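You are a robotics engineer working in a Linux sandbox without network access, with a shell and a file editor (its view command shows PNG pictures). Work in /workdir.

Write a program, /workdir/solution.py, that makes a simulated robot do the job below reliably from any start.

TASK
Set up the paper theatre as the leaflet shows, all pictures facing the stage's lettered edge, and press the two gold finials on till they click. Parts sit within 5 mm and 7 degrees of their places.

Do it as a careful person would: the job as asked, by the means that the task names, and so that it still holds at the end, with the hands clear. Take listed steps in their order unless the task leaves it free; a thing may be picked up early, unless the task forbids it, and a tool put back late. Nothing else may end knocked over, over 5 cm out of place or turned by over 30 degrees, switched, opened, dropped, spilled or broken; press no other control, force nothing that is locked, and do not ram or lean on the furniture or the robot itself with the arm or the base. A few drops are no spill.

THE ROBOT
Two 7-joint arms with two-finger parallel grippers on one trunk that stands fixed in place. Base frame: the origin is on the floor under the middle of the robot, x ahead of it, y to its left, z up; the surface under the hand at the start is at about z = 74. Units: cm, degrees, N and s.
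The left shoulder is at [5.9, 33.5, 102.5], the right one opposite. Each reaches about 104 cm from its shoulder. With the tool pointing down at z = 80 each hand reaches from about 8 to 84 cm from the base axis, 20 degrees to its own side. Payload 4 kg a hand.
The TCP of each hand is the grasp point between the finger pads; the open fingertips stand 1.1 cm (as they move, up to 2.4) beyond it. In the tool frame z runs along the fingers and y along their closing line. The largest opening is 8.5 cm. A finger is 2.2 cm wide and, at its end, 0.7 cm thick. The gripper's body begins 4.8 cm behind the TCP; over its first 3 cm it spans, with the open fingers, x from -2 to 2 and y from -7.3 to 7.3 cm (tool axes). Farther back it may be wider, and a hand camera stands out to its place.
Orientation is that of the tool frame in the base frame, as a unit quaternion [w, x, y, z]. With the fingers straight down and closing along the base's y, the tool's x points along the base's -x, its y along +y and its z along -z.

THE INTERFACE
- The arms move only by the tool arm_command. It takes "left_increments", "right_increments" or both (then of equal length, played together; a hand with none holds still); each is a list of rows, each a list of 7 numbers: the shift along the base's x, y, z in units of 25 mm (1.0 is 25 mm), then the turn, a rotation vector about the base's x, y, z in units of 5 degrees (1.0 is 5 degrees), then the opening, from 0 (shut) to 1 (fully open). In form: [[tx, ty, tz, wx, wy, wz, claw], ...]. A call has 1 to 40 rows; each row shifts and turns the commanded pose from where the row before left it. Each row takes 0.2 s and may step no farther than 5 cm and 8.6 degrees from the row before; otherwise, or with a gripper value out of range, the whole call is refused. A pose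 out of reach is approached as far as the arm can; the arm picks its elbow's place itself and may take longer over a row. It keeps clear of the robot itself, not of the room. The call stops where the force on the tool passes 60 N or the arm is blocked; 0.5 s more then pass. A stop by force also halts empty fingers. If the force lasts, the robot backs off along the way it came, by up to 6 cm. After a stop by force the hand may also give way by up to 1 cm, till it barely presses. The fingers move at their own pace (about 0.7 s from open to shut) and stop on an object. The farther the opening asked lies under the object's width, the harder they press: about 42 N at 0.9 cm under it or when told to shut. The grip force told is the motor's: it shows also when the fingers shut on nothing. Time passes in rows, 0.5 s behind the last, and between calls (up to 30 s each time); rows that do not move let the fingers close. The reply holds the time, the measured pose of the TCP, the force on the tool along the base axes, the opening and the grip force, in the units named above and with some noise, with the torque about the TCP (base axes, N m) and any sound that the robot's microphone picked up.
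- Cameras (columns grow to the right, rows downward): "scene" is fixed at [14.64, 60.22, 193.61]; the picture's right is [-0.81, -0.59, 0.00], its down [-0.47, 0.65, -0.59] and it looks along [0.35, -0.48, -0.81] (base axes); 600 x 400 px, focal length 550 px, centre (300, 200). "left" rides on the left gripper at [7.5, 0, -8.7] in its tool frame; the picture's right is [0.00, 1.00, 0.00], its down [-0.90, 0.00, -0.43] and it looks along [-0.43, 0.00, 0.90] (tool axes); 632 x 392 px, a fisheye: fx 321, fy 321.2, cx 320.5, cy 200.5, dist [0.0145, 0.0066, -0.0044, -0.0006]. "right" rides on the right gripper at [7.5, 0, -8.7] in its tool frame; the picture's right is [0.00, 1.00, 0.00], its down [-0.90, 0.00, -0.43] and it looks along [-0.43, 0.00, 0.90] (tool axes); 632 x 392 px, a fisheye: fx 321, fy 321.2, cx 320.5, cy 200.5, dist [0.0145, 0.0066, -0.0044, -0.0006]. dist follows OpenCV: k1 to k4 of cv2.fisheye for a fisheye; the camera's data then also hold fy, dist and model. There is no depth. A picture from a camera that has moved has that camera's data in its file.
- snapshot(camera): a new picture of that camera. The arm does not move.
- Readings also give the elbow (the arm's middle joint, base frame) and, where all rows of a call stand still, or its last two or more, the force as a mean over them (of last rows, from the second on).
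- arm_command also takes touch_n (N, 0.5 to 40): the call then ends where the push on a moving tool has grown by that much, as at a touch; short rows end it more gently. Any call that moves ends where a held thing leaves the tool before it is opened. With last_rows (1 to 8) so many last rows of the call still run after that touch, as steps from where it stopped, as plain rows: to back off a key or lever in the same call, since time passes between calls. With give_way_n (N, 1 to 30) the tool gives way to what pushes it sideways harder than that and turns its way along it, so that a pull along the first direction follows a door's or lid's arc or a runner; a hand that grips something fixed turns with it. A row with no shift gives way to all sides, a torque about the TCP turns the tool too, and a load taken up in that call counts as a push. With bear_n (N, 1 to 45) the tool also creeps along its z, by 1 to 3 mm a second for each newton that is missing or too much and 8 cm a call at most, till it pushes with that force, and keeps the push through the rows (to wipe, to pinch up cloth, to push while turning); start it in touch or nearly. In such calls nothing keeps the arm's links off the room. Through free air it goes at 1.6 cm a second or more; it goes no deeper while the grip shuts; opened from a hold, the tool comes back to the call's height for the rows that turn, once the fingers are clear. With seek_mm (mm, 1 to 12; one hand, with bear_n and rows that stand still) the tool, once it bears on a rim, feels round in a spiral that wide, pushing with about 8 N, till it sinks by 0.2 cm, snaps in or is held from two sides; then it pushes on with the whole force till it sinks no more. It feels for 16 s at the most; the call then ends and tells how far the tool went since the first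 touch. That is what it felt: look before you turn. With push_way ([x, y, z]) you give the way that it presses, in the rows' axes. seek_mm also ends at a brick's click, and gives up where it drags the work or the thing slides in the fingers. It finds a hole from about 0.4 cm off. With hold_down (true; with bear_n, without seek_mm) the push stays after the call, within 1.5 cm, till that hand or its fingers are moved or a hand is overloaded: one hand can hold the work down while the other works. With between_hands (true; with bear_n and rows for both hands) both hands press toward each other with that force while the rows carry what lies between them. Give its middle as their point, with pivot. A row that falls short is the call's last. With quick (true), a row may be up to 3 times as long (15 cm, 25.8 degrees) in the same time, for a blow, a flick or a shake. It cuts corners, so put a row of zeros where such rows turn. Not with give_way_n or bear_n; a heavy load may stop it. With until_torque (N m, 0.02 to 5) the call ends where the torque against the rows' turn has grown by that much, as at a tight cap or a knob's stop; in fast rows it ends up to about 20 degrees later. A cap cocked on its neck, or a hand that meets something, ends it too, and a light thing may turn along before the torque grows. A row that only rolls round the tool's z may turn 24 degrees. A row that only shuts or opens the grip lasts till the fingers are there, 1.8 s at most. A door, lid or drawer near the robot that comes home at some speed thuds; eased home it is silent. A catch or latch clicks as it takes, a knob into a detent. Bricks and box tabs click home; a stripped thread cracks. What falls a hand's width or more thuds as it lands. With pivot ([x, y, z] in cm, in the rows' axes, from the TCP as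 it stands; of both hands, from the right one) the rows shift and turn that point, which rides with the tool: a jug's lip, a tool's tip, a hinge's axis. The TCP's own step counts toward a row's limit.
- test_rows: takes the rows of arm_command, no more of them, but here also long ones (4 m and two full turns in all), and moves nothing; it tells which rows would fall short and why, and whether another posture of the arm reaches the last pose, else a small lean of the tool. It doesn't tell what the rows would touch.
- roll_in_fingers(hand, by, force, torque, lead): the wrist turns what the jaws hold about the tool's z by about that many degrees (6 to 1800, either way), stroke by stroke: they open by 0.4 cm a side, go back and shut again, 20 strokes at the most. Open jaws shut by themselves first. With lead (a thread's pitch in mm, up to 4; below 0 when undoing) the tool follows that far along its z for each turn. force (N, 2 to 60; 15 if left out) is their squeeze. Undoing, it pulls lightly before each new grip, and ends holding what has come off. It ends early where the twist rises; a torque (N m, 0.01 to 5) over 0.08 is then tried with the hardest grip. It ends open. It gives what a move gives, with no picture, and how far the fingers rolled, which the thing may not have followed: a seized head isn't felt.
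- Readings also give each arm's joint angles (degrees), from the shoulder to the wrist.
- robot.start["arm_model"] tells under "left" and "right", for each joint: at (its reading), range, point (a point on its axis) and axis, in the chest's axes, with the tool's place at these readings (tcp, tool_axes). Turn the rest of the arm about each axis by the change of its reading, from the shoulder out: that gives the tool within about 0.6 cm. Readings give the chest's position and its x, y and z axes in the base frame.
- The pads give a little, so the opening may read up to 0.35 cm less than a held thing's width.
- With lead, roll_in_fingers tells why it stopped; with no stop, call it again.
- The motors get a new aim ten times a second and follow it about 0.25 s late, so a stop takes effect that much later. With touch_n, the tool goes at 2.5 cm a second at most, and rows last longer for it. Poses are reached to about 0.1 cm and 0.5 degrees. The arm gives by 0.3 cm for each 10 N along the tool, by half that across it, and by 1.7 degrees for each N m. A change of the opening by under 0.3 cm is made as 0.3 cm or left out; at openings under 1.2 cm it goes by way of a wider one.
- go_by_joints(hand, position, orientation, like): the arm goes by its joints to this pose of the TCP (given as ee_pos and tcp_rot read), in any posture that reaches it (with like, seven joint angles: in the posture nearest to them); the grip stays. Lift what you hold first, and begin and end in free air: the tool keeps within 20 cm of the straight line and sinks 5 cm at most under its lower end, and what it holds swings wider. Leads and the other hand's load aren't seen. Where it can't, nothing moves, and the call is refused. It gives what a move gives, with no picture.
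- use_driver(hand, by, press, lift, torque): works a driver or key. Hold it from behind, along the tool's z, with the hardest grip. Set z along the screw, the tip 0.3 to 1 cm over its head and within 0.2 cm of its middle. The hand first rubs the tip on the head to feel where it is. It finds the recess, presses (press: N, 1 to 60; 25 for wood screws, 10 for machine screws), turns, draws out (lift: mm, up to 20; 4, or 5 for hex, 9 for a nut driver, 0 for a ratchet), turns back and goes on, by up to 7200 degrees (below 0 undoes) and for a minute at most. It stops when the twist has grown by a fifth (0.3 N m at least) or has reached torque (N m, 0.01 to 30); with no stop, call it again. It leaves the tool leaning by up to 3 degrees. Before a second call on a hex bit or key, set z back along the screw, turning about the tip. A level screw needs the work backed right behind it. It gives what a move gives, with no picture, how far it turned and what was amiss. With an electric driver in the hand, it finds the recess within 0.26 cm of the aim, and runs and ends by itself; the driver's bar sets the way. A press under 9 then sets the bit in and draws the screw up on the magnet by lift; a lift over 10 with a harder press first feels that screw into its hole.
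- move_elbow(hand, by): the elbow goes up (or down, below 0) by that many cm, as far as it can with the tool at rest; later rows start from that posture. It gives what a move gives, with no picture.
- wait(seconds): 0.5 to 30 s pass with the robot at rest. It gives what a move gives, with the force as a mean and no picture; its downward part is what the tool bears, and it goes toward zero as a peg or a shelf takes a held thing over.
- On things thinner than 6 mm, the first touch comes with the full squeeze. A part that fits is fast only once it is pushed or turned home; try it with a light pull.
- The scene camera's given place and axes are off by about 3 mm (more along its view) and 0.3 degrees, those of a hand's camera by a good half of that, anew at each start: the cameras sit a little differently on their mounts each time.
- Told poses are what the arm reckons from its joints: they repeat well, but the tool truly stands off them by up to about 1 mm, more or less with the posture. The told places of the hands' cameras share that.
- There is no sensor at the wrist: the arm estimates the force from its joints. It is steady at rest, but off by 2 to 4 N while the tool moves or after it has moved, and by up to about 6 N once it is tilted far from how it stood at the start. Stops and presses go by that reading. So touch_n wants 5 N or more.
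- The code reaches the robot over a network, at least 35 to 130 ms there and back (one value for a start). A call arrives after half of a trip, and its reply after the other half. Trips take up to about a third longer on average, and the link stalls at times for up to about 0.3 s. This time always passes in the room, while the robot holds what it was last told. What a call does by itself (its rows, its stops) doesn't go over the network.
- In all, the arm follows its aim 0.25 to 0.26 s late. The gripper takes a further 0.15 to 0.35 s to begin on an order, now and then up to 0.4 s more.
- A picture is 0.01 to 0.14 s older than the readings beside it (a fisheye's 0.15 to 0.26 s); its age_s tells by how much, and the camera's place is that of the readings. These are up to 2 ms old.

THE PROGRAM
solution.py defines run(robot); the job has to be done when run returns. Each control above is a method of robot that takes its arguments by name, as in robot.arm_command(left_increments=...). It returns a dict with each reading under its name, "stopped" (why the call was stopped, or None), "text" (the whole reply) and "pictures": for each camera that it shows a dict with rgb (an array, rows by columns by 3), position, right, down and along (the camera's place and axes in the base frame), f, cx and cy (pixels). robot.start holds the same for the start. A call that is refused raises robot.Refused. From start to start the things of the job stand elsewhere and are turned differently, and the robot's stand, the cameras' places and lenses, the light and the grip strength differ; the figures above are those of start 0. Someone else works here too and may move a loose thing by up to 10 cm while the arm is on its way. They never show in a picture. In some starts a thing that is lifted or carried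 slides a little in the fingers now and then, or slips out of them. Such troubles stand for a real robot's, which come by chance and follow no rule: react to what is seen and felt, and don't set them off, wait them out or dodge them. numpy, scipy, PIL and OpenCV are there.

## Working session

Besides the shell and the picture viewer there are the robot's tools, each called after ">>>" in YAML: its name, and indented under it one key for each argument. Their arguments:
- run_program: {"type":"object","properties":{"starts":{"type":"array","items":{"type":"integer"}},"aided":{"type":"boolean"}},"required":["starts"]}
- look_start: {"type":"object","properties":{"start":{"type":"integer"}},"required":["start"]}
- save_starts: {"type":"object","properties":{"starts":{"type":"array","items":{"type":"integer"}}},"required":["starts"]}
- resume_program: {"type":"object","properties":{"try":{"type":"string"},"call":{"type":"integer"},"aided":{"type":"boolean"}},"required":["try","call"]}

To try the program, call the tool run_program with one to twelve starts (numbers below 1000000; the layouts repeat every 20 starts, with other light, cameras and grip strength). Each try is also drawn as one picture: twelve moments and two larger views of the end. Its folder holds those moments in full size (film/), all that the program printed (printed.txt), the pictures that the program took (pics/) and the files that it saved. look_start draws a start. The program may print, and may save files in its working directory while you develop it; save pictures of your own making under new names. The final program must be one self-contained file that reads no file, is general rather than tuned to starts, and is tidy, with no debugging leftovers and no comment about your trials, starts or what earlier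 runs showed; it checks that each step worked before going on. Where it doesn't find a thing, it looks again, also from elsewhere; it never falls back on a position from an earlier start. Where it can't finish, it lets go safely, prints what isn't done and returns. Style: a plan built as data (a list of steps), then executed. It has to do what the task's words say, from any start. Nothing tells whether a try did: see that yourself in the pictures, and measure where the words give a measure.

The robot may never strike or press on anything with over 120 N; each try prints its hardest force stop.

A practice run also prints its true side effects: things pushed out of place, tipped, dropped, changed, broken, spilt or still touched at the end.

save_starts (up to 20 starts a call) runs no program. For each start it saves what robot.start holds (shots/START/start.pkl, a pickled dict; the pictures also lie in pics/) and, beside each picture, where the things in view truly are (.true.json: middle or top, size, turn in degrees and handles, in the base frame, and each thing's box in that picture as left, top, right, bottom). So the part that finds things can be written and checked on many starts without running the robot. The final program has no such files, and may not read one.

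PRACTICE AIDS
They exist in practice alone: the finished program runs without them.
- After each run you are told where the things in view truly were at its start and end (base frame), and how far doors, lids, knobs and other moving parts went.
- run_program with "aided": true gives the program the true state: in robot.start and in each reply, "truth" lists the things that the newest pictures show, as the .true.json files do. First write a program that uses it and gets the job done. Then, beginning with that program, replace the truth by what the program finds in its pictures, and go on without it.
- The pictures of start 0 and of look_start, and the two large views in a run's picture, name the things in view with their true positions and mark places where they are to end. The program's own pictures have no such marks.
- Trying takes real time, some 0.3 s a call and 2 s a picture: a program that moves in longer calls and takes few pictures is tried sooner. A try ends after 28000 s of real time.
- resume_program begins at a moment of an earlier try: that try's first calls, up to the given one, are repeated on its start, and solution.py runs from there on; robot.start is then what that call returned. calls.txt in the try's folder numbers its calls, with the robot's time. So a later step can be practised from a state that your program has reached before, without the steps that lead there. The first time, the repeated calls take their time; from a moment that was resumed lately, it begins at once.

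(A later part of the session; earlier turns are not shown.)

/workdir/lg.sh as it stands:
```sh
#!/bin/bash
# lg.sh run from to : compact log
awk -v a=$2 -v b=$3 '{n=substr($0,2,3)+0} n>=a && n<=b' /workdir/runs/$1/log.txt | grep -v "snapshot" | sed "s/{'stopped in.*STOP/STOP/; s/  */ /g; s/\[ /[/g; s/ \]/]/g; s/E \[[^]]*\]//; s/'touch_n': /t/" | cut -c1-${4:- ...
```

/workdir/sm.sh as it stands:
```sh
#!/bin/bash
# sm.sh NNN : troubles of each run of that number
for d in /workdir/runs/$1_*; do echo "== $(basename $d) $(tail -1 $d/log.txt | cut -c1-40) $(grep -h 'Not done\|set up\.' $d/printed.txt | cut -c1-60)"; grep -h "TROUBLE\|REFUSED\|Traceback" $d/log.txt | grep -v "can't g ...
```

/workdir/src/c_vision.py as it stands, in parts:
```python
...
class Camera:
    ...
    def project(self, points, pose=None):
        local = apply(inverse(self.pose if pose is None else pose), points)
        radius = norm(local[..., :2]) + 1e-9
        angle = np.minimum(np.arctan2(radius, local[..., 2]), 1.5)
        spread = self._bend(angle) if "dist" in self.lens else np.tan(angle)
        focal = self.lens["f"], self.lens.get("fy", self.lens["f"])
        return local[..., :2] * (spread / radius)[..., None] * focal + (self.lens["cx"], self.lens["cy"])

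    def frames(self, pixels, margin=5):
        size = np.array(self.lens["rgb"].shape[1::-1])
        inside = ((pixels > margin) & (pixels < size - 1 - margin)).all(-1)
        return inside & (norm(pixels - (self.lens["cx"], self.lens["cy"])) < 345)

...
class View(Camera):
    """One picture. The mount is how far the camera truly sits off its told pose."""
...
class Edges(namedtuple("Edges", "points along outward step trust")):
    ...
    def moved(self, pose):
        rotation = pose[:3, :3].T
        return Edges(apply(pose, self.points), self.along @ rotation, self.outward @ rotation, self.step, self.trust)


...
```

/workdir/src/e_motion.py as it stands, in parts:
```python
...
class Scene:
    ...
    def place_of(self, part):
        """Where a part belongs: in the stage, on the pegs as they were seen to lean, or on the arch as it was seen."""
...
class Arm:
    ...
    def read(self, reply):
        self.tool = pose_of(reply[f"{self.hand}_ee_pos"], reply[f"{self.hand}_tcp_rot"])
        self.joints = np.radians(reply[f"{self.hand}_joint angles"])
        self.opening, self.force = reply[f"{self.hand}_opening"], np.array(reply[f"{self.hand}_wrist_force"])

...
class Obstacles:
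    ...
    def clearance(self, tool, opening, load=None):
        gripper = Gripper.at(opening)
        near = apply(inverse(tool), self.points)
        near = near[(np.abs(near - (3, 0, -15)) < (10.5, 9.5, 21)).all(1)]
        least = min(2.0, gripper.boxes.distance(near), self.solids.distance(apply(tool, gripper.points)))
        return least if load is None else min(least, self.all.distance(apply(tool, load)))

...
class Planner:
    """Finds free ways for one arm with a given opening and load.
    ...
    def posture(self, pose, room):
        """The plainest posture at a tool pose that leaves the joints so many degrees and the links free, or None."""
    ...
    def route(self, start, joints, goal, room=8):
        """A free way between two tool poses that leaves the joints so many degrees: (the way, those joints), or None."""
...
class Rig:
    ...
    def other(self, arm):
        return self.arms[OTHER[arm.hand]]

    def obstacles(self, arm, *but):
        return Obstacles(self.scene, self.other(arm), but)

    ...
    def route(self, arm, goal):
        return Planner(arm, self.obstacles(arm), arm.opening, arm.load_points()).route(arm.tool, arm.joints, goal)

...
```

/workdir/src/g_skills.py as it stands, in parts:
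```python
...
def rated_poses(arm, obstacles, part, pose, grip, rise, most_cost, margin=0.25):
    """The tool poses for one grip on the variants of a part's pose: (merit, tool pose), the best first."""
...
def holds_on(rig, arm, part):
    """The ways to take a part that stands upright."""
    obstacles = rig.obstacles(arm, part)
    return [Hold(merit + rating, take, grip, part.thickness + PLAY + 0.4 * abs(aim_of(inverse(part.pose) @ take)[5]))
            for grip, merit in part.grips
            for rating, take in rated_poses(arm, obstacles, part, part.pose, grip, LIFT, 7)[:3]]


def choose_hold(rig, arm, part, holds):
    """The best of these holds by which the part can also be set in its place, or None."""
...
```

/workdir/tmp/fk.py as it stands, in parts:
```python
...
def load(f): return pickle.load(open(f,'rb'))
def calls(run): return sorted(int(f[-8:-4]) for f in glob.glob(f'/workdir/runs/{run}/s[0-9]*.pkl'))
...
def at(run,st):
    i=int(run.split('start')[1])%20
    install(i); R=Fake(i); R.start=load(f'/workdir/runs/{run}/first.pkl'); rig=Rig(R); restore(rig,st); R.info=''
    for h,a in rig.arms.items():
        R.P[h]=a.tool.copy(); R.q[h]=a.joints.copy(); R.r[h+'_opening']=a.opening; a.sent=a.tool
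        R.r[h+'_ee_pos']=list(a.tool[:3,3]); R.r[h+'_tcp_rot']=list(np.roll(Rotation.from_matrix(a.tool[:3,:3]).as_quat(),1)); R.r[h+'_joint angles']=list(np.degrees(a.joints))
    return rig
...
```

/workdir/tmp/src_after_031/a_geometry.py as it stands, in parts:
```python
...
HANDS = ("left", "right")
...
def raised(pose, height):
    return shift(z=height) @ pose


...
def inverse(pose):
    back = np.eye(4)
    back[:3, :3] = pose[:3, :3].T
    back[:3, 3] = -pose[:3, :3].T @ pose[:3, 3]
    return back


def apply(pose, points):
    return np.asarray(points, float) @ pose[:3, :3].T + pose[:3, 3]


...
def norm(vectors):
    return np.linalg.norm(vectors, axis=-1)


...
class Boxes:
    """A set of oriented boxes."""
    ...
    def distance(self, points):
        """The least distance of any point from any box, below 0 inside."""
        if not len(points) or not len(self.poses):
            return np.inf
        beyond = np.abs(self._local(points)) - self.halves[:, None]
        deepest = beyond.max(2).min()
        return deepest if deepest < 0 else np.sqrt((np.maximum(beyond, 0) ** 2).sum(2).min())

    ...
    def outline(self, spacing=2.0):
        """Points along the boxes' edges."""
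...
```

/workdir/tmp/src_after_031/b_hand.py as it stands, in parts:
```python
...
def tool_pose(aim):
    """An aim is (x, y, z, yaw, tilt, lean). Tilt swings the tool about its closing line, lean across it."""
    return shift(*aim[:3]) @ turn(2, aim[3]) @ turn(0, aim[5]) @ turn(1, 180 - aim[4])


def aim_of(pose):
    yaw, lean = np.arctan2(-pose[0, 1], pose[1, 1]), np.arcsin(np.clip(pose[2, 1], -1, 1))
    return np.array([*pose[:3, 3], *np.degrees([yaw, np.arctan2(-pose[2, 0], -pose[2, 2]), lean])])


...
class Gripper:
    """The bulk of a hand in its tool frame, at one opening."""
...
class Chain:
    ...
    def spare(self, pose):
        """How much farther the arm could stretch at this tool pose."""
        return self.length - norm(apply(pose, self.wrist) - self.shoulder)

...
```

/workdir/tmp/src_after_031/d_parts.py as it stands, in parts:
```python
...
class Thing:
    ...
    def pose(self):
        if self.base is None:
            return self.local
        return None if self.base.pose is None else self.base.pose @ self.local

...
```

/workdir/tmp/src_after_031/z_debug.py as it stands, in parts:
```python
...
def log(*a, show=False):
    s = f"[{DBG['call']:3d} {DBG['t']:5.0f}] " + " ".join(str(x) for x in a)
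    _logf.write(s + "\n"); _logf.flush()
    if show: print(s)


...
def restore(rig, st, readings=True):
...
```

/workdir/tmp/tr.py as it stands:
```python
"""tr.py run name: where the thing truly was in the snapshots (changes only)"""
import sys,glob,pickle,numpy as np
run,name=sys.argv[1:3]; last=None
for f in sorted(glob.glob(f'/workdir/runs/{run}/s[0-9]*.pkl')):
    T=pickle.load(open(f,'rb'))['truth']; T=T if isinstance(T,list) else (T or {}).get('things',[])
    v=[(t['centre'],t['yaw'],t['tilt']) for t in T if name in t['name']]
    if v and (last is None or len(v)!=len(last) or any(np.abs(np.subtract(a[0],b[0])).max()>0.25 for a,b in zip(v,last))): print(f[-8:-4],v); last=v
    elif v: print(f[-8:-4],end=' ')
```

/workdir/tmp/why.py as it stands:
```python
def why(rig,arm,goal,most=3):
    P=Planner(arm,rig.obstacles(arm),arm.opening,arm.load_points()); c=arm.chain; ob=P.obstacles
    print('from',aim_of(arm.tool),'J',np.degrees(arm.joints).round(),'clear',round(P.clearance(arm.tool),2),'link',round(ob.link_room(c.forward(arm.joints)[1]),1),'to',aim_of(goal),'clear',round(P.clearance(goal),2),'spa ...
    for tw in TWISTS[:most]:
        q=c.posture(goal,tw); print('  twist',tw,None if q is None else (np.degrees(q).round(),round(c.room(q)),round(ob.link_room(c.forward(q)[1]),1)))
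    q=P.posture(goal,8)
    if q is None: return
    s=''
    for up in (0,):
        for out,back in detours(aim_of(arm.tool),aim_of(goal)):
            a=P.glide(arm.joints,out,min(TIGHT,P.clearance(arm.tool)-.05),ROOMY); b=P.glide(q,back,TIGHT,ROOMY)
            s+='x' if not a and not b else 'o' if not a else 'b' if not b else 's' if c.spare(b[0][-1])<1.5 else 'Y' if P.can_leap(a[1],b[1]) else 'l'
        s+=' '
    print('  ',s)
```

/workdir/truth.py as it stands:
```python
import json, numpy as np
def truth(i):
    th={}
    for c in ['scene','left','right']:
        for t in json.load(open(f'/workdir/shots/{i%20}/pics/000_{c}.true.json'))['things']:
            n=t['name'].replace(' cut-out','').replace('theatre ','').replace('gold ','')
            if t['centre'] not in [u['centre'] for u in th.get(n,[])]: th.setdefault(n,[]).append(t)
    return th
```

```bash
cd /workdir && cat > tmp/t21.py <<'E'
exec(open('/workdir/tmp/fk.py').read())
run='033_start174'
rig=at(run,load(f'runs/{run}/s0488.pkl')['state']); arm=rig.arms['right']; part=rig.scene.parts['second finial']
ob=rig.obstacles(arm,part)
for z in (76.7,77.7,78.7,80.8):
    T=tool_pose((51.05,-13.75,z,43.5,8,0)); g=Gripper.at(3.4)
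    pts=apply(inverse(T),ob.points); d=[Boxes(g.boxes.poses[i:i+1],g.boxes.halves[i:i+1]).distance(pts) for i in range(len(g.boxes.poses))]
    print(z,round(ob.clearance(T,3.4),2),np.round(d[-5:],2))
for n in ('arch','first post','first finial'): print(n,rig.scene.parts[n].pose[:3,3].round(2))
print(inverse(T)@np.array([54.8,-10.4,93.9,1]))
E
python3 tmp/t21.py; n=$(grep -m1 "backdrop slipped" runs/033_start171/log.txt | cut -c2-4); ./lg.sh 033_start171 $((n-3)) $((n+1)) 150;  python3 tmp/tr.py 033_start171 backdrop | sed 's/^\([0-9]\{4\} \)*\([0-9]\{4\} \[\)/\2/' | cut -c1-110 | head -5; ./sm.sh 033 | grep -A12 "start171" | cut -c1-100 | sed -n 2,12p
```

```text
76.7 0.3 [2.9 1.5 0.8 7.3 5.3]
77.7 0.47 [2.9 1.4 1.1 8.1 5.2]
78.7 1.24 [2.9 1.2 1.5 8.  5.3]
80.8 0.95 [2.9 0.9 2.3 7.8 5.7]
arch [54.1  1.9 91.5]
first post [ 54.8 -10.6  74.8]
first finial [ 55.1 -10.5  94.1]
[ -6.8  -0.2 -12.3   1. ]
[153 294] arm_ l 1 [74.77 37.75 88.62 86.23 -29.83 -4.11] F [-3.2 3. 1.8] op 0.32 36.4  
[154 296] arm_ l 3 [75.01 37.75 90.62 86.24 -29.96 -4.78] F [0.9 2.4 1.2] op 0.29 35.8  
[155 297] arm_ l 14 [74.87 28.87 94.7 86.78 -29.77 -3.37] F [1.6 3.3 0.4] op 0.0 32.6  STOP stopped in row 5 (left hand): the held thing left the tool
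[156 298] arm_ l 1 [74.85 28.85 94.72 86.77 -29.85 -3.3] F [1.5 2.5 0.9] op 0.99 0.0  
[156 298] TROUBLE the backdrop slipped out of the fingers
[157 301] arm_ l 8 {t20} [74.89 28.86 100.47 87.3 -29.58 -4.4] F [-0.5 1.9 -0.3] op 0.99 0.0  
0004 [([75.3, 37.3, 82.6], -94.0, 0)]
0163 [([68.2, 37.8, 78.2], -94.0, 72)]
0165 0166 0170 0173 0176 0179 0182 0185 0188 0191 0194 0197 0200 0203 0208 0210 0211 0215 0220 0222 0223 0227 
[ 72   155] TROUBLE the right hand finds no grip for the apple tree
[ 83   176] TROUBLE the right hand finds no grip for the apple tree
[ 93   192] TROUBLE the right hand finds no grip for the apple tree
[103   209] TROUBLE the right hand finds no grip for the apple tree
[113   226] TROUBLE the right hand finds no grip for the apple tree
[156   298] TROUBLE the backdrop slipped out of the fingers
[204   492] TROUBLE no hand finds a grip on the fallen backdrop
[216   549] TROUBLE no hand finds a grip on the fallen backdrop
[228   607] TROUBLE no hand finds a grip on the fallen backdrop
[350  1077] TROUBLE the backdrop is nowhere to be seen
[372  1200] TROUBLE no hand finds a grip on the fallen backdrop
```

View /workdir/runs/033_start171/film.png

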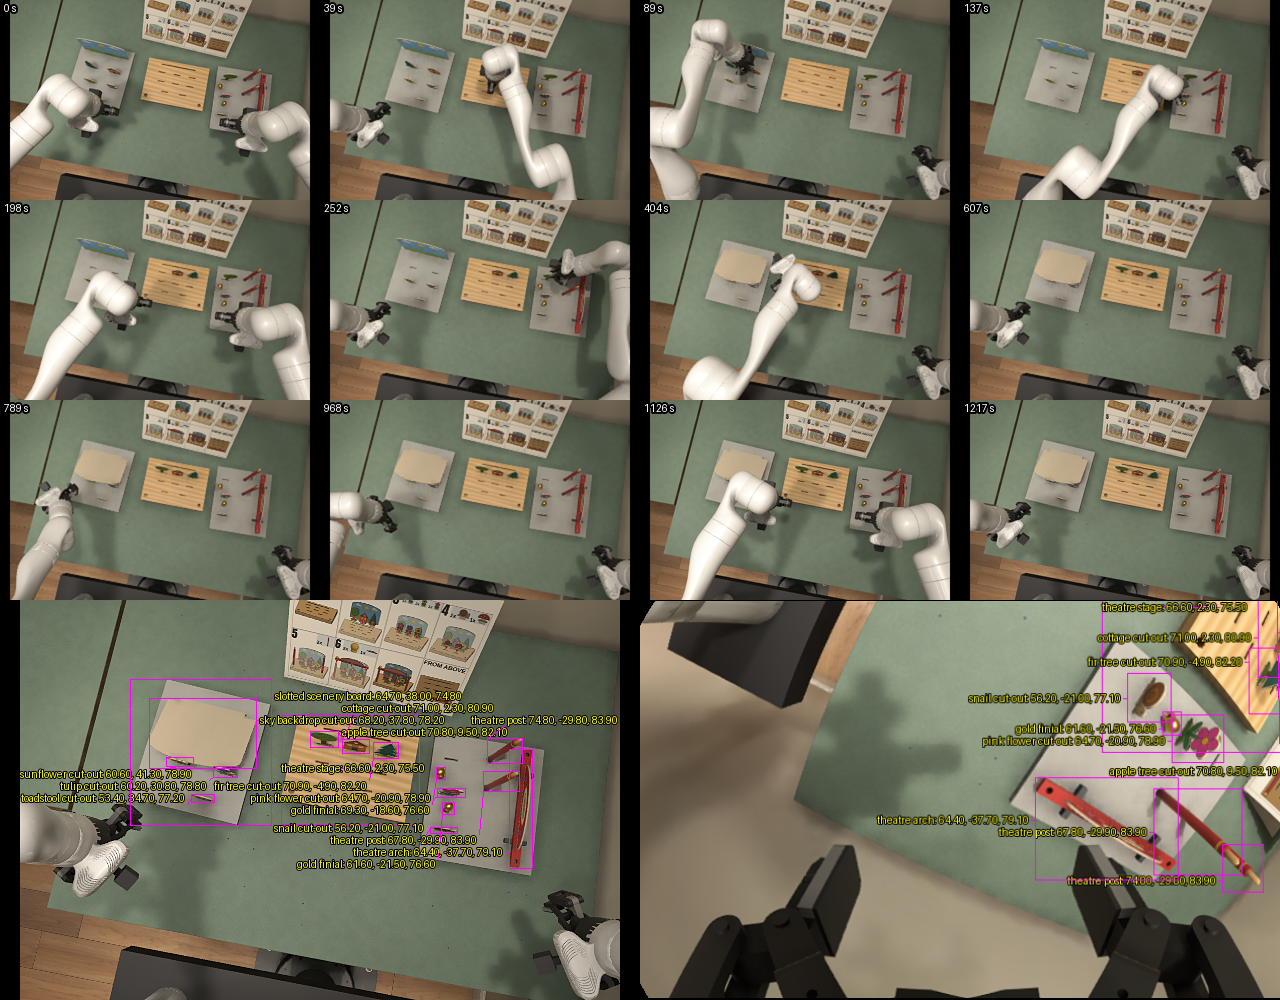

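```bash
cd /workdir
ls -d runs/0{15,2[1-9],3}*_start* | wc -l; for d in runs/0{15,2[1-9],3}*_start*; do s=${d##*start}; cat $d/log.txt 2>/dev/null | grep -o "TROUBLE the .* slipped" | sed "s/TROUBLE the //; s/ slipped//; s/^/$s /" ; done | sort -u | cut -d' ' -f2- | sort | uniq -c | sort -rn; ls -d runs/0{15,2[1-9],3}*_start* | sed 's/.*start//' | sort -u | wc -l; cat tmp/ds.py; sed -n 1,200p fake.py
```

```text
86
      4 second finial
      3 tulip
      3 toadstool
      3 sunflower
      2 first post
      2 first finial
      2 backdrop
      1 snail
      1 second post
      1 pink flower
      1 apple tree
69
exec(open('/workdir/lib.py').read())
import re,ast
def drops(pattern='019_start*'):
    out=[]
    for f in sorted(glob.glob(f'/workdir/runs/{pattern}/log.txt')):
        run=f.split('/')[-2]
        for l in open(f):
            if ' DROP ' in l:
                name,rng,spot,tr=[x.strip() for x in l.split(' DROP ')[1].split('|')]
                a,b=map(int,rng.split()); spot=np.array(spot.split(),float); tr=ast.literal_eval(tr)
                cs=[c for c in calls(run) if a<c<=b]
                out.append((run,name,cs,spot,tr))
    return out
def true_centre(run,name,cs,spot,tr):
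    if 'post' not in name: return tr[0]
    first=load(f'/workdir/runs/{run}/s{cs[0]:04d}.pkl')
    return min(tr,key=lambda t:norm(np.array(t[1][:2])-spot)+(t[3]<5)*8)
"""Offline planning test: a kinematic robot, truth instead of vision."""
import sys, glob, pickle, time, traceback
sys.path.insert(0,'/workdir')
from truth import truth
for f in sorted(glob.glob('/workdir/src/[a-h]_*.py')): exec(compile(open(f).read(),f,'exec'))
np.set_printoptions(precision=1,suppress=True,linewidth=200)
WALLS={4:-57,11:-57.5,14:-59,17:-60,3:-61,1:-62,13:-61,7:-61}
class Fake:
    class Refused(Exception): pass
    def __init__(s,i):
        s.start=pickle.load(open(f'/workdir/shots/{i}/start.pkl','rb')); s.r={k:v for k,v in s.start.items() if k not in('pictures',)}
        s.ch={h:Chain(s.start['arm_model'][h],pose_from_axes(s.start['chest position'],s.start['chest axes'])) for h in HANDS}
        s.P={h:pose_of(s.r[h+'_ee_pos'],s.r[h+'_tcp_rot']) for h in HANDS}; s.q={h:np.radians(s.r[h+'_joint angles']) for h in HANDS}
        s.t=0; s.thick=0.3; s.snaps=0
    def arm_command(s,**kw):
        for h in HANDS:
            rows=kw.get(h+'_increments')
            if rows is None: continue
            assert 1<=len(rows)<=40
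            for r in (rows[:1] if len(rows)>20 and kw.get('touch_n',0)>20 else rows):
                r=np.array(r); assert norm(r[:3])<=2 and norm(r[3:6])*5<=8.6 and 0<=r[6]<=1
                P=nudge([0,0,0,*r[3:6]*5])@s.P[h]; P[:3,3]=s.P[h][:3,3]+r[:3]*2.5; s.P[h]=P
                q,_=s.ch[h].follow(s.q[h],P)
                if q is None: print('   !! IK fail',h,aim_of(P))
                else: s.q[h]=q
                s.t+=max(.2,norm(r[:3]) if 'touch_n' in kw else 0)
            if abs(rows[-1][6]*8.5-s.r[h+'_opening'])>.5 and len(rows)==1: s.t+=.8
            s.r[h+'_ee_pos']=list(s.P[h][:3,3]); s.r[h+'_tcp_rot']=list(np.roll(Rotation.from_matrix(s.P[h][:3,:3]).as_quat(),1))
            s.r[h+'_joint angles']=list(np.degrees(s.q[h])); s.r[h+'_opening']=max(rows[-1][6]*8.5,s.thick)
        s.t+=.6; return dict(s.r,stopped='touch' if kw.get('touch_n',0)>20 else None,heard='snap' if kw.get('touch_n',0)>20 else None)
    def go_by_joints(s,hand,position,orientation,like):
        h=hand; q=np.radians(like); s.t+=np.degrees(np.abs(q-s.q[h])).max()/20+.7; s.q[h]=q; s.P[h]=pose_of(position,orientation); s.elb=getattr(s,'elb',0)+1
        s.r[h+'_ee_pos']=position; s.r[h+'_tcp_rot']=orientation; s.r[h+'_joint angles']=like
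        return dict(s.r,stopped=None)
    def wait(s,seconds): s.t+=seconds; return dict(s.r,stopped=None)
    def snapshot(s,camera): s.snaps+=1; return {'pictures':{camera:s.start['pictures'][camera]}}
def true_scene(scene,i):
    T=truth(i); st=T['stage'][0]; out={scene.stage:placed(*st['centre'][:2],77,st['yaw'])}
    for b,n,o in ((scene.boards[0],'toadstool',(4,-11)),(scene.boards[1],'snail',(-8.5,-8))):
        t=T[n][0]; out[b]=placed(*t['centre'][:2],75.6,t['yaw'])@shift(-o[0],-o[1])
    return out
_room,_fit=find_room,fit_pose
def install(i):
    G=globals()
    G['find_slabs']=lambda scene,views:true_scene(scene,i)
    def fr(scene,views):
        G['fit_pose']=_fit; _room(scene,views); G['fit_pose']=lambda e,pose,*a,**k:Fit(pose,100,100)
        end=WALLS.get(i,-63); scene.wall=end+np.clip(-58-end,.5,2)
        if scene.leaflet.pose is None: print('no leaflet')
    G['find_room']=fr
    G['fit_pose']=lambda e,pose,*a,**k:Fit(pose,100,100)
    FIN=[]
    for t in truth(i)['finial']:
        b=np.radians(t['yaw']); FIN.append(shift(*t['centre'][:2],(75.6 if t['centre'][2]>76 else 74)+(1.5 if t['tilt']==0 else 1.09))@turn(2,np.random.RandomState(i+len(FIN)+SEED).uniform(0,360))@turn(1,t['tilt']))
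    done=set()
    def spot(rig,views):
        for n,p in zip(FINIALS,FIN):
            if n not in done: done.add(n); rig.scene.parts[n].put(p)
    G['spot_finials']=spot
    G['measure_finial']=lambda rig,part,views,m: part.pose if part.pose is not None else rig.arms['right'].tool@rig.arms['right'].carried
    G['log']=lambda *a:None
    G['fit_mount']=lambda e,pose,v,m:(m,Fit(pose,100,100))
_shut=pick_up
def pick_up(rig,arm,part,hold):
    rig.robot.thick=part.thickness; _shut(rig,arm,part,hold); rig.robot.info=f"take {aim_of(hold.take)} grip z{hold.grip[2,3]:.1f} spare {arm.chain.spare(hold.take):.1f} room {rig.obstacles(arm).clearance(hold.take,part.thickness+PLAY):.2f}"
_let=let_go
def let_go(rig,arm,base=None):
    rig.robot.info+=f" | put {aim_of(arm.tool)} spare {arm.chain.spare(arm.tool):.1f} room {rig.obstacles(arm).clearance(arm.tool,arm.load.thickness+PLAY):.2f} J {np.degrees(arm.joints).round()}"; rig.robot.thick=.3; _let(rig,arm,base)
_lay=set_down
def set_down(rig,arm):
    rig.robot.lays=getattr(rig.robot,'lays',0)+1; p=arm.load; a=aim_of(arm.tool); t0=np.degrees(np.arccos(np.clip((arm.tool@arm.carried)[2,2],-1,1))); _lay(rig,arm)
    t1=np.degrees(np.arccos(np.clip(p.pose[2,2],-1,1))); VERB and print("   lay",a,t0.round(),"->",aim_of(arm.tool),t1.round(),'J',np.degrees(arm.joints).round())
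    b=np.degrees(np.arctan2(p.pose[1,2],p.pose[0,2]))
    p.put(shift(*p.pose[:2,3],75.5) if t1<25 else shift(*p.pose[:2,3],75.09)@turn(2,b+np.random.uniform(-15,15))@turn(1,95))
measure_peg=lambda part,view,place:place
Finial.in_fingers=Post.in_fingers=lambda s,v,p:p
import os
VERB=sys.argv[1:2]==['v']
SEED=int(os.environ.get('SEED',0)); FIRST=int(os.environ.get('FIRST',0))
def trial(i,verbose):
    install(i); R=Fake(i); rig=Rig(R); t0=time.time(); bad=[]
    for k,(_,action,*a) in enumerate(PLAN):
        if 2<k<FIRST:
            if len(a)>1: p=rig.scene.parts[a[1]]; p.put(rig.scene.place_of(p),rig.scene.stage)
            continue
        t=time.time(); R.info=''
        try: action(rig,*a)
        except Trouble as e:
            bad.append(f'{a}: {e}'); print('   TROUBLE',a,e,R.info)
            if len(a)>1:
                rig.arms[a[0]].load=None; p=rig.scene.parts[a[1]]; p.put(rig.scene.place_of(p),rig.scene.stage); R.thick=.3
        if verbose: print(f'{R.t:5.0f} cpu {time.time()-t:4.1f}',action.__name__[:4],*a,R.info)
    print(f'start {i}: robot {R.t:.0f} s, cpu {time.time()-t0:.0f} s, snaps {R.snaps} elbows {getattr(R,"elb",0)} lays {getattr(R,"lays",0)}',bad,flush=True)
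if __name__=='__main__':
    for i in sys.argv[2:]: trial(int(i),sys.argv[1]=='v')
```

```bash
cd /workdir && grep "no grip" runs/033_start164/log.txt | head -2 | cut -c1-80; cat > tmp/t22.py <<'E'
exec(open('/workdir/tmp/fk.py').read())
def probe(run,call,hand,name):
    c=max(x for x in calls(run) if x<=call)
    rig=at(run,load(f'runs/{run}/s{c:04d}.pkl')['state']); part=rig.scene.parts[name]
    for hand in HANDS:
        arm=rig.arms[hand]; holds=holds_on(rig,arm,part); others=rig.obstacles(arm,part)
        opts=[(h,rated_poses(arm,others,part,rig.scene.place_of(part),h.grip,part.depth+1,2)) for h in holds]
        print(run,c,hand,'tool',aim_of(arm.tool),'wall',rig.scene.wall,'holds',len(holds),'with put',sum(bool(p) for h,p in opts),'chosen',choose_hold(rig,arm,part,holds) is not None)
        if hand=='right':
            for h,p in [o for o in opts if o[1]][:4]:
                there=Planner(arm,rig.obstacles(arm),h.opening).route(arm.tool,arm.joints,h.take)
                print('  take',aim_of(h.take),'route',bool(there),'put',aim_of(p[0][1]),'spare',round(arm.chain.spare(p[0][1]),1))
            pl=rig.scene.place_of(part)
            for g,m in part.grips[:18]:
                T=pl@g; K=part.pose@g
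                print('   grip',aim_of(g)[2:5],'put spare %.1f room %.1f'%(arm.chain.spare(raised(T,part.depth+1)),others.clearance(T,1.5)),'| take spare %.1f room %.1f'%(arm.chain.spare(raised(K,2)),others.clearance(K,1.5)), Planner(arm,others,1.5).posture(K,10) is not None)
probe('033_start171',72,'right','apple tree')
import re
n=int([l for l in open('runs/033_start164/log.txt') if 'no grip' in l][0][1:4])
probe('033_start164',n,'right','arch')
E
python3 tmp/t22.py
```

```text
[280   586] TROUBLE the right hand finds no grip for the arch
033_start171 70 left tool [ 63.5 -13.4  93.4 -60.7  20.2  -0.1] wall -57.5 holds 5 with put 5 chosen True
033_start171 70 right tool [ 39.  -36.  105.  -60.1   0.1   0.1] wall -57.5 holds 26 with put 0 chosen False
   grip [ 10.1  -0.  -40. ] put spare 4.1 room -1.2 | take spare 5.6 room -2.9 True
   grip [ 10.2  -0.  -30. ] put spare 1.9 room -0.8 | take spare 5.5 room -1.1 True
   grip [ 10.3  -0.  -20. ] put spare -0.6 room 0.7 | take spare 5.2 room 1.1 True
   grip [ 10.3  -0.  -10. ] put spare -3.4 room 2.0 | take spare 4.6 room 2.0 True
   grip [10.3 -0.   0. ] put spare -6.4 room 2.0 | take spare 3.7 room -0.2 True
   grip [10.3 -0.  10. ] put spare -9.4 room 2.0 | take spare 2.7 room -1.1 True
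   grip [10.3 -0.  20. ] put spare -12.5 room 2.0 | take spare 1.4 room -1.1 False
   grip [10.2 -0.  30. ] put spare -15.4 room 2.0 | take spare 0.1 room -1.1 False
   grip [10.1 -0.  40. ] put spare -18.1 room 0.8 | take spare -1.4 room -1.0 False
   grip [ 10.1 180.  -40. ] put spare -18.1 room 2.0 | take spare -1.4 room -1.1 False
   grip [ 10.2 180.  -30. ] put spare -15.4 room 2.0 | take spare 0.0 room -0.8 False
   grip [ 10.3 180.  -20. ] put spare -12.5 room 2.0 | take spare 1.4 room -0.0 False
   grip [ 10.3 180.  -10. ] put spare -9.5 room 2.0 | take spare 2.7 room -0.1 True
   grip [ 10.3 180.    0. ] put spare -6.4 room 2.0 | take spare 3.7 room -1.4 True
   grip [ 10.3 180.   10. ] put spare -3.4 room 1.9 | take spare 4.6 room -1.4 True
   grip [ 10.3 180.   20. ] put spare -0.6 room 0.7 | take spare 5.2 room -1.7 True
   grip [ 10.2 180.   30. ] put spare 1.9 room -1.5 | take spare 5.5 room -1.7 True
   grip [ 10.1 180.   40. ] put spare 4.0 room -1.9 | take spare 5.5 room -2.9 True
033_start164 279 left tool [ 40.   40.  105.   60.3  -0.1  -0.2] wall -58.0 holds 0 with put 0 chosen False
033_start164 279 right tool [76.3 -1.3 99.5 32.3 19.8  0.1] wall -58.0 holds 52 with put 6 chosen False
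  take [ 54.  -36.4  81.2 169.8 -30.    0. ] route False put [ 64.7  11.2  96.  163.1 -30.    0. ] spare 4.5
  take [ 54.  -36.4  81.2 -10.2  30.    0. ] route False put [ 64.7  11.2  96.  -16.9  30.    0. ] spare 4.5
  take [ 53.7 -36.4  81.7 169.8 -30.    0. ] route False put [ 64.4  11.3  96.5 163.1 -30.    0. ] spare 4.4
  take [ 53.7 -36.4  81.7 -10.2  30.    0. ] route False put [ 64.4  11.3  96.5 -16.9  30.    0. ] spare 4.5
   grip [  3.9  -0.  -20. ] put spare 0.5 room 2.0 | take spare 34.3 room 1.6 True
   grip [  4.  -0. -10.] put spare -2.6 room 2.0 | take spare 28.7 room 1.7 True
   grip [ 4. -0.  0.] put spare -5.7 room 2.0 | take spare 23.2 room 1.8 True
   grip [ 4. -0. 10.] put spare -8.8 room 2.0 | take spare 17.8 room 1.9 True
   grip [ 3.9 -0.  20. ] put spare -11.8 room 2.0 | take spare 12.8 room 2.0 True
   grip [  3.9 180.  -20. ] put spare -11.8 room 2.0 | take spare 12.7 room 2.0 True
   grip [  4. 180. -10.] put spare -8.8 room 2.0 | take spare 17.8 room 1.9 True
   grip [  4. 180.   0.] put spare -5.7 room 2.0 | take spare 23.1 room 1.8 True
   grip [  4. 180.  10.] put spare -2.6 room 2.0 | take spare 28.7 room 1.7 True
   grip [  3.9 180.   20. ] put spare 0.6 room 2.0 | take spare 34.2 room 1.6 True
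   grip [  4.2  -0.  -40. ] put spare 6.3 room 2.0 | take spare 45.0 room 1.8 False
   grip [  4.4  -0.  -30. ] put spare 3.5 room 2.0 | take spare 39.9 room 1.9 True
   grip [  4.5  -0.  -20. ] put spare 0.4 room 2.0 | take spare 34.3 room 2.0 True
   grip [  4.6  -0.  -10. ] put spare -2.7 room 2.0 | take spare 28.7 room 2.0 True
   grip [ 4.6 -0.   0. ] put spare -5.9 room 2.0 | take spare 23.0 room 2.0 True
   grip [ 4.6 -0.  10. ] put spare -9.1 room 2.0 | take spare 17.6 room 2.0 True
   grip [ 4.5 -0.  20. ] put spare -12.1 room 2.0 | take spare 12.5 room 2.0 True
   grip [ 4.4 -0.  30. ] put spare -14.8 room 2.0 | take spare 7.7 room 2.0 True
```

```bash
cd /workdir && cat > tmp/t23.py <<'E'
exec(open('/workdir/tmp/fk.py').read())
# pictures in which a hand's camera sees the other hand well
best=[]
for run in sorted(glob.glob('runs/03[13]_start*')):
    run=run.split('/')[1]
    for c in calls(run):
        S=load(f'runs/{run}/s{c:04d}.pkl')
        if S['camera']=='scene' or c>60 and c%1: continue
        st=S['state']
        if 'rig' not in globals() or rr!=run: rig=at(run,st); rr=run
        restore(rig,st); arm=rig.arms[S['camera']]; o=rig.other(arm); v=View(S['picture'],arm.mount,Boxes())
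        p=apply(o.tool,[(0,0,-12)]); e=apply(inverse(o.tool),v.eye)
        if v.frames(v.project(p),40)[0] and norm(e)<45: best.append((run,c,e.round(),v.project(p).round()))
    if len(best)>25: break
for b in best[:25]: print(b)
E
timeout 500 python3 tmp/t23.py
```

```text
('031_start152', 186, array([-21.,   8.,   2.]), array([[138., 175.]]))
('033_start176', 310, array([17., -9.,  1.]), array([[115., 172.]]))
('033_start177', 336, array([-16.,   9.,  10.]), array([[188., 160.]]))
```

```bash
cd /workdir && cat > tmp/t24.py <<'E'
exec(open('/workdir/tmp/fk.py').read())
ims=[]
for run,c in (('031_start152',186),('033_start177',336),('033_start174',281),('033_start176',310)):
    S=load(f'runs/{run}/s{c:04d}.pkl'); rig=at(run,S['state']); arm=rig.arms[S['camera']]; o=rig.other(arm); v=View(S['picture'],arm.mount,Boxes())
    im=cv2.resize(((S['picture']['rgb']/255.)**0.5*255).astype(np.uint8)[:,:400,::-1],None,fx=1.8,fy=1.8)
    for p in v.project(Gripper.at(o.opening).body.moved(o.tool).outline(0.3))*1.8: cv2.circle(im,tuple(map(int,p)),0,(0,255,0),-1)
    ims.append(im[:620])
cv2.imwrite('tmp/v.png',np.vstack([np.hstack(ims[:2]),np.hstack(ims[2:])]))
E
python3 tmp/t24.py
```

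```text
(no output)
```

View /workdir/tmp/v.png

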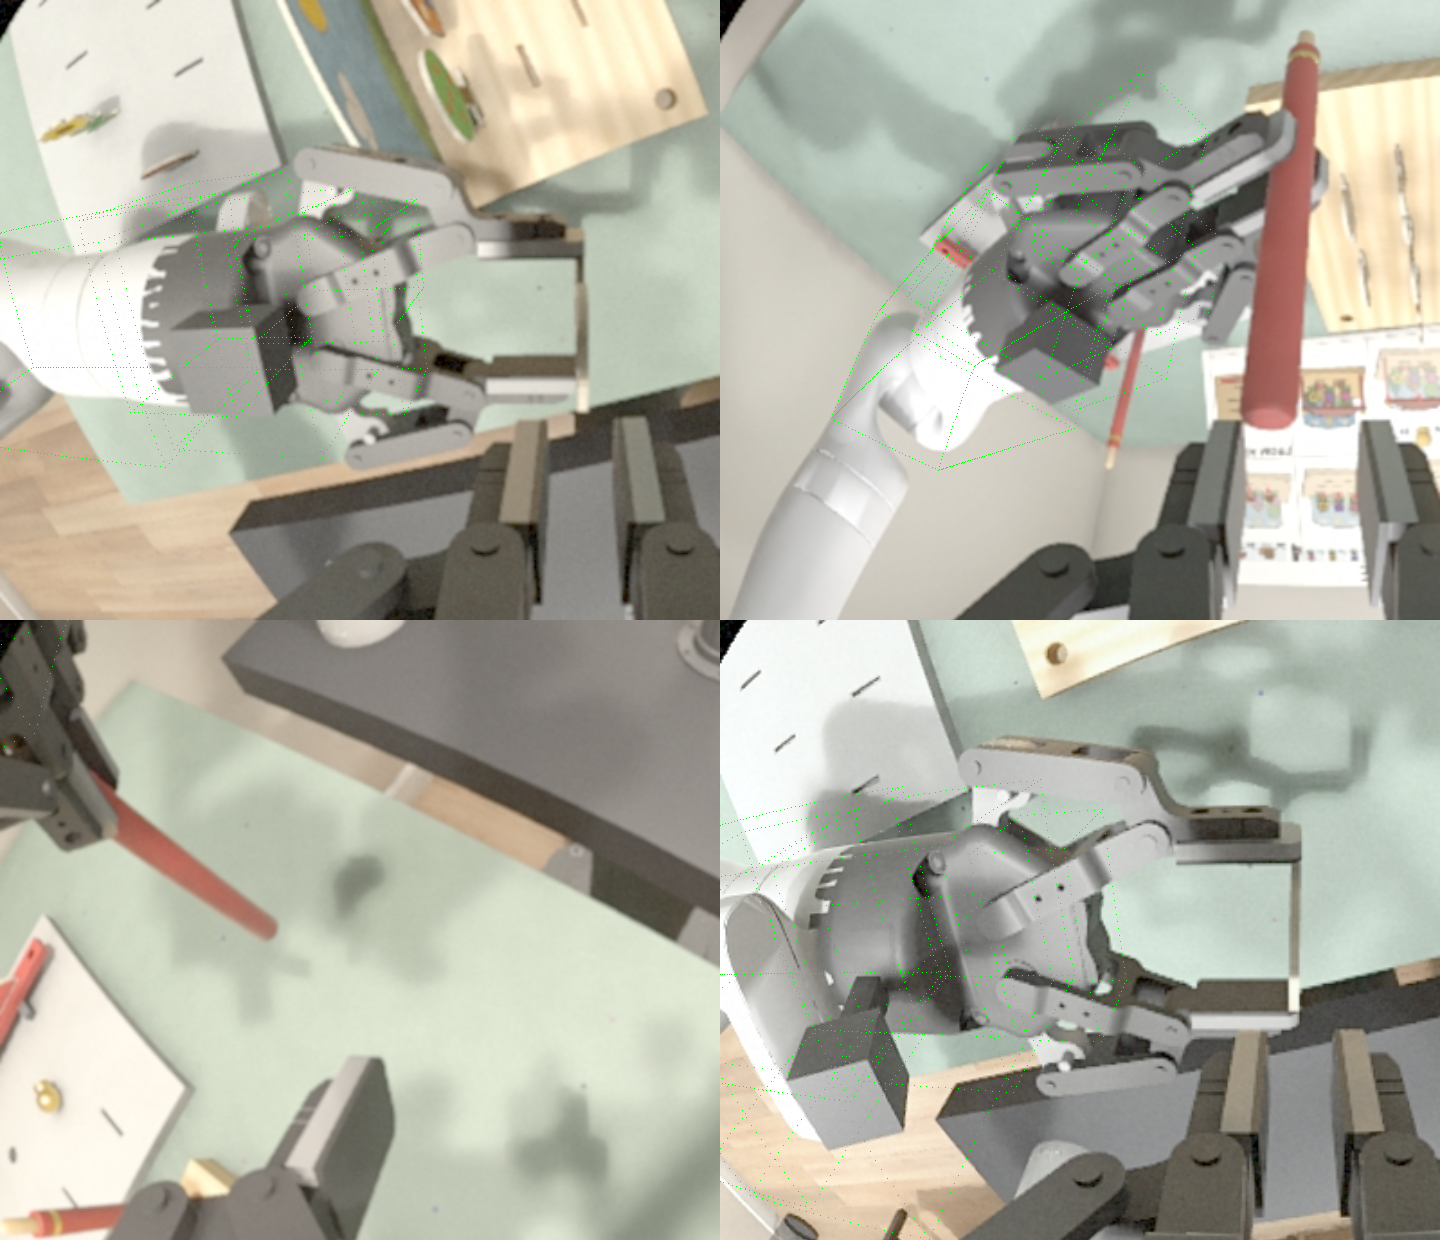

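```bash
cd /workdir && cat > tmp/t25.py <<'E'
exec(open('/workdir/tmp/fk.py').read())
V=[]
for run,c in (('031_start152',186),('033_start177',336),('033_start176',310)):
    S=load(f'runs/{run}/s{c:04d}.pkl'); rig=at(run,S['state']); arm=rig.arms[S['camera']]; o=rig.other(arm); V.append((View(S['picture'],arm.mount,Boxes()),o.tool,o.hand))
px=np.array([[(250,322),(272,415),(170,328),(193,415)],[(315,342),(380,383),(277,365),(342,405)]])/1.8
def res(p):
    x,w0,w1,z0,z1=p; C=[(x,w1,z0),(x,w0,z0),(x,w1,z1),(x,w0,z1)]
    return np.concatenate([(v.project(apply(T,C))-q).ravel() for (v,T,_),q in zip(V,px)])
r=least_squares(res,[-7,-2,2,-8,-12]); print(r.x.round(2),np.abs(r.fun).max(),[v[2] for v in V])
E
python3 tmp/t25.py; python3 - <<'E'
import cv2,numpy as np
ims=[cv2.imread(f'/workdir/runs/{r}') for r in ('033_start171/film/11_1217s.png','033_start177/film/11_856s.png','033_start177/film/01_38s.png')]
print([i.shape for i in ims])
a=ims[0][190:370,20:200]; b=ims[1][220:400,300:480]; c=ims[2][200:380,330:510]
cv2.imwrite('/workdir/tmp/v.png',cv2.resize(((np.hstack([a,b,c])/255.)**.55*255).astype(np.uint8),None,fx=2.6,fy=2.6,interpolation=cv2.INTER_CUBIC))
E
```

```text
[ -5.1  -1.9   1.6  -8.6 -12. ] 2.551212489224639 ['left', 'right', 'left']
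[(400, 640, 3), (400, 640, 3), (400, 640, 3)]
```

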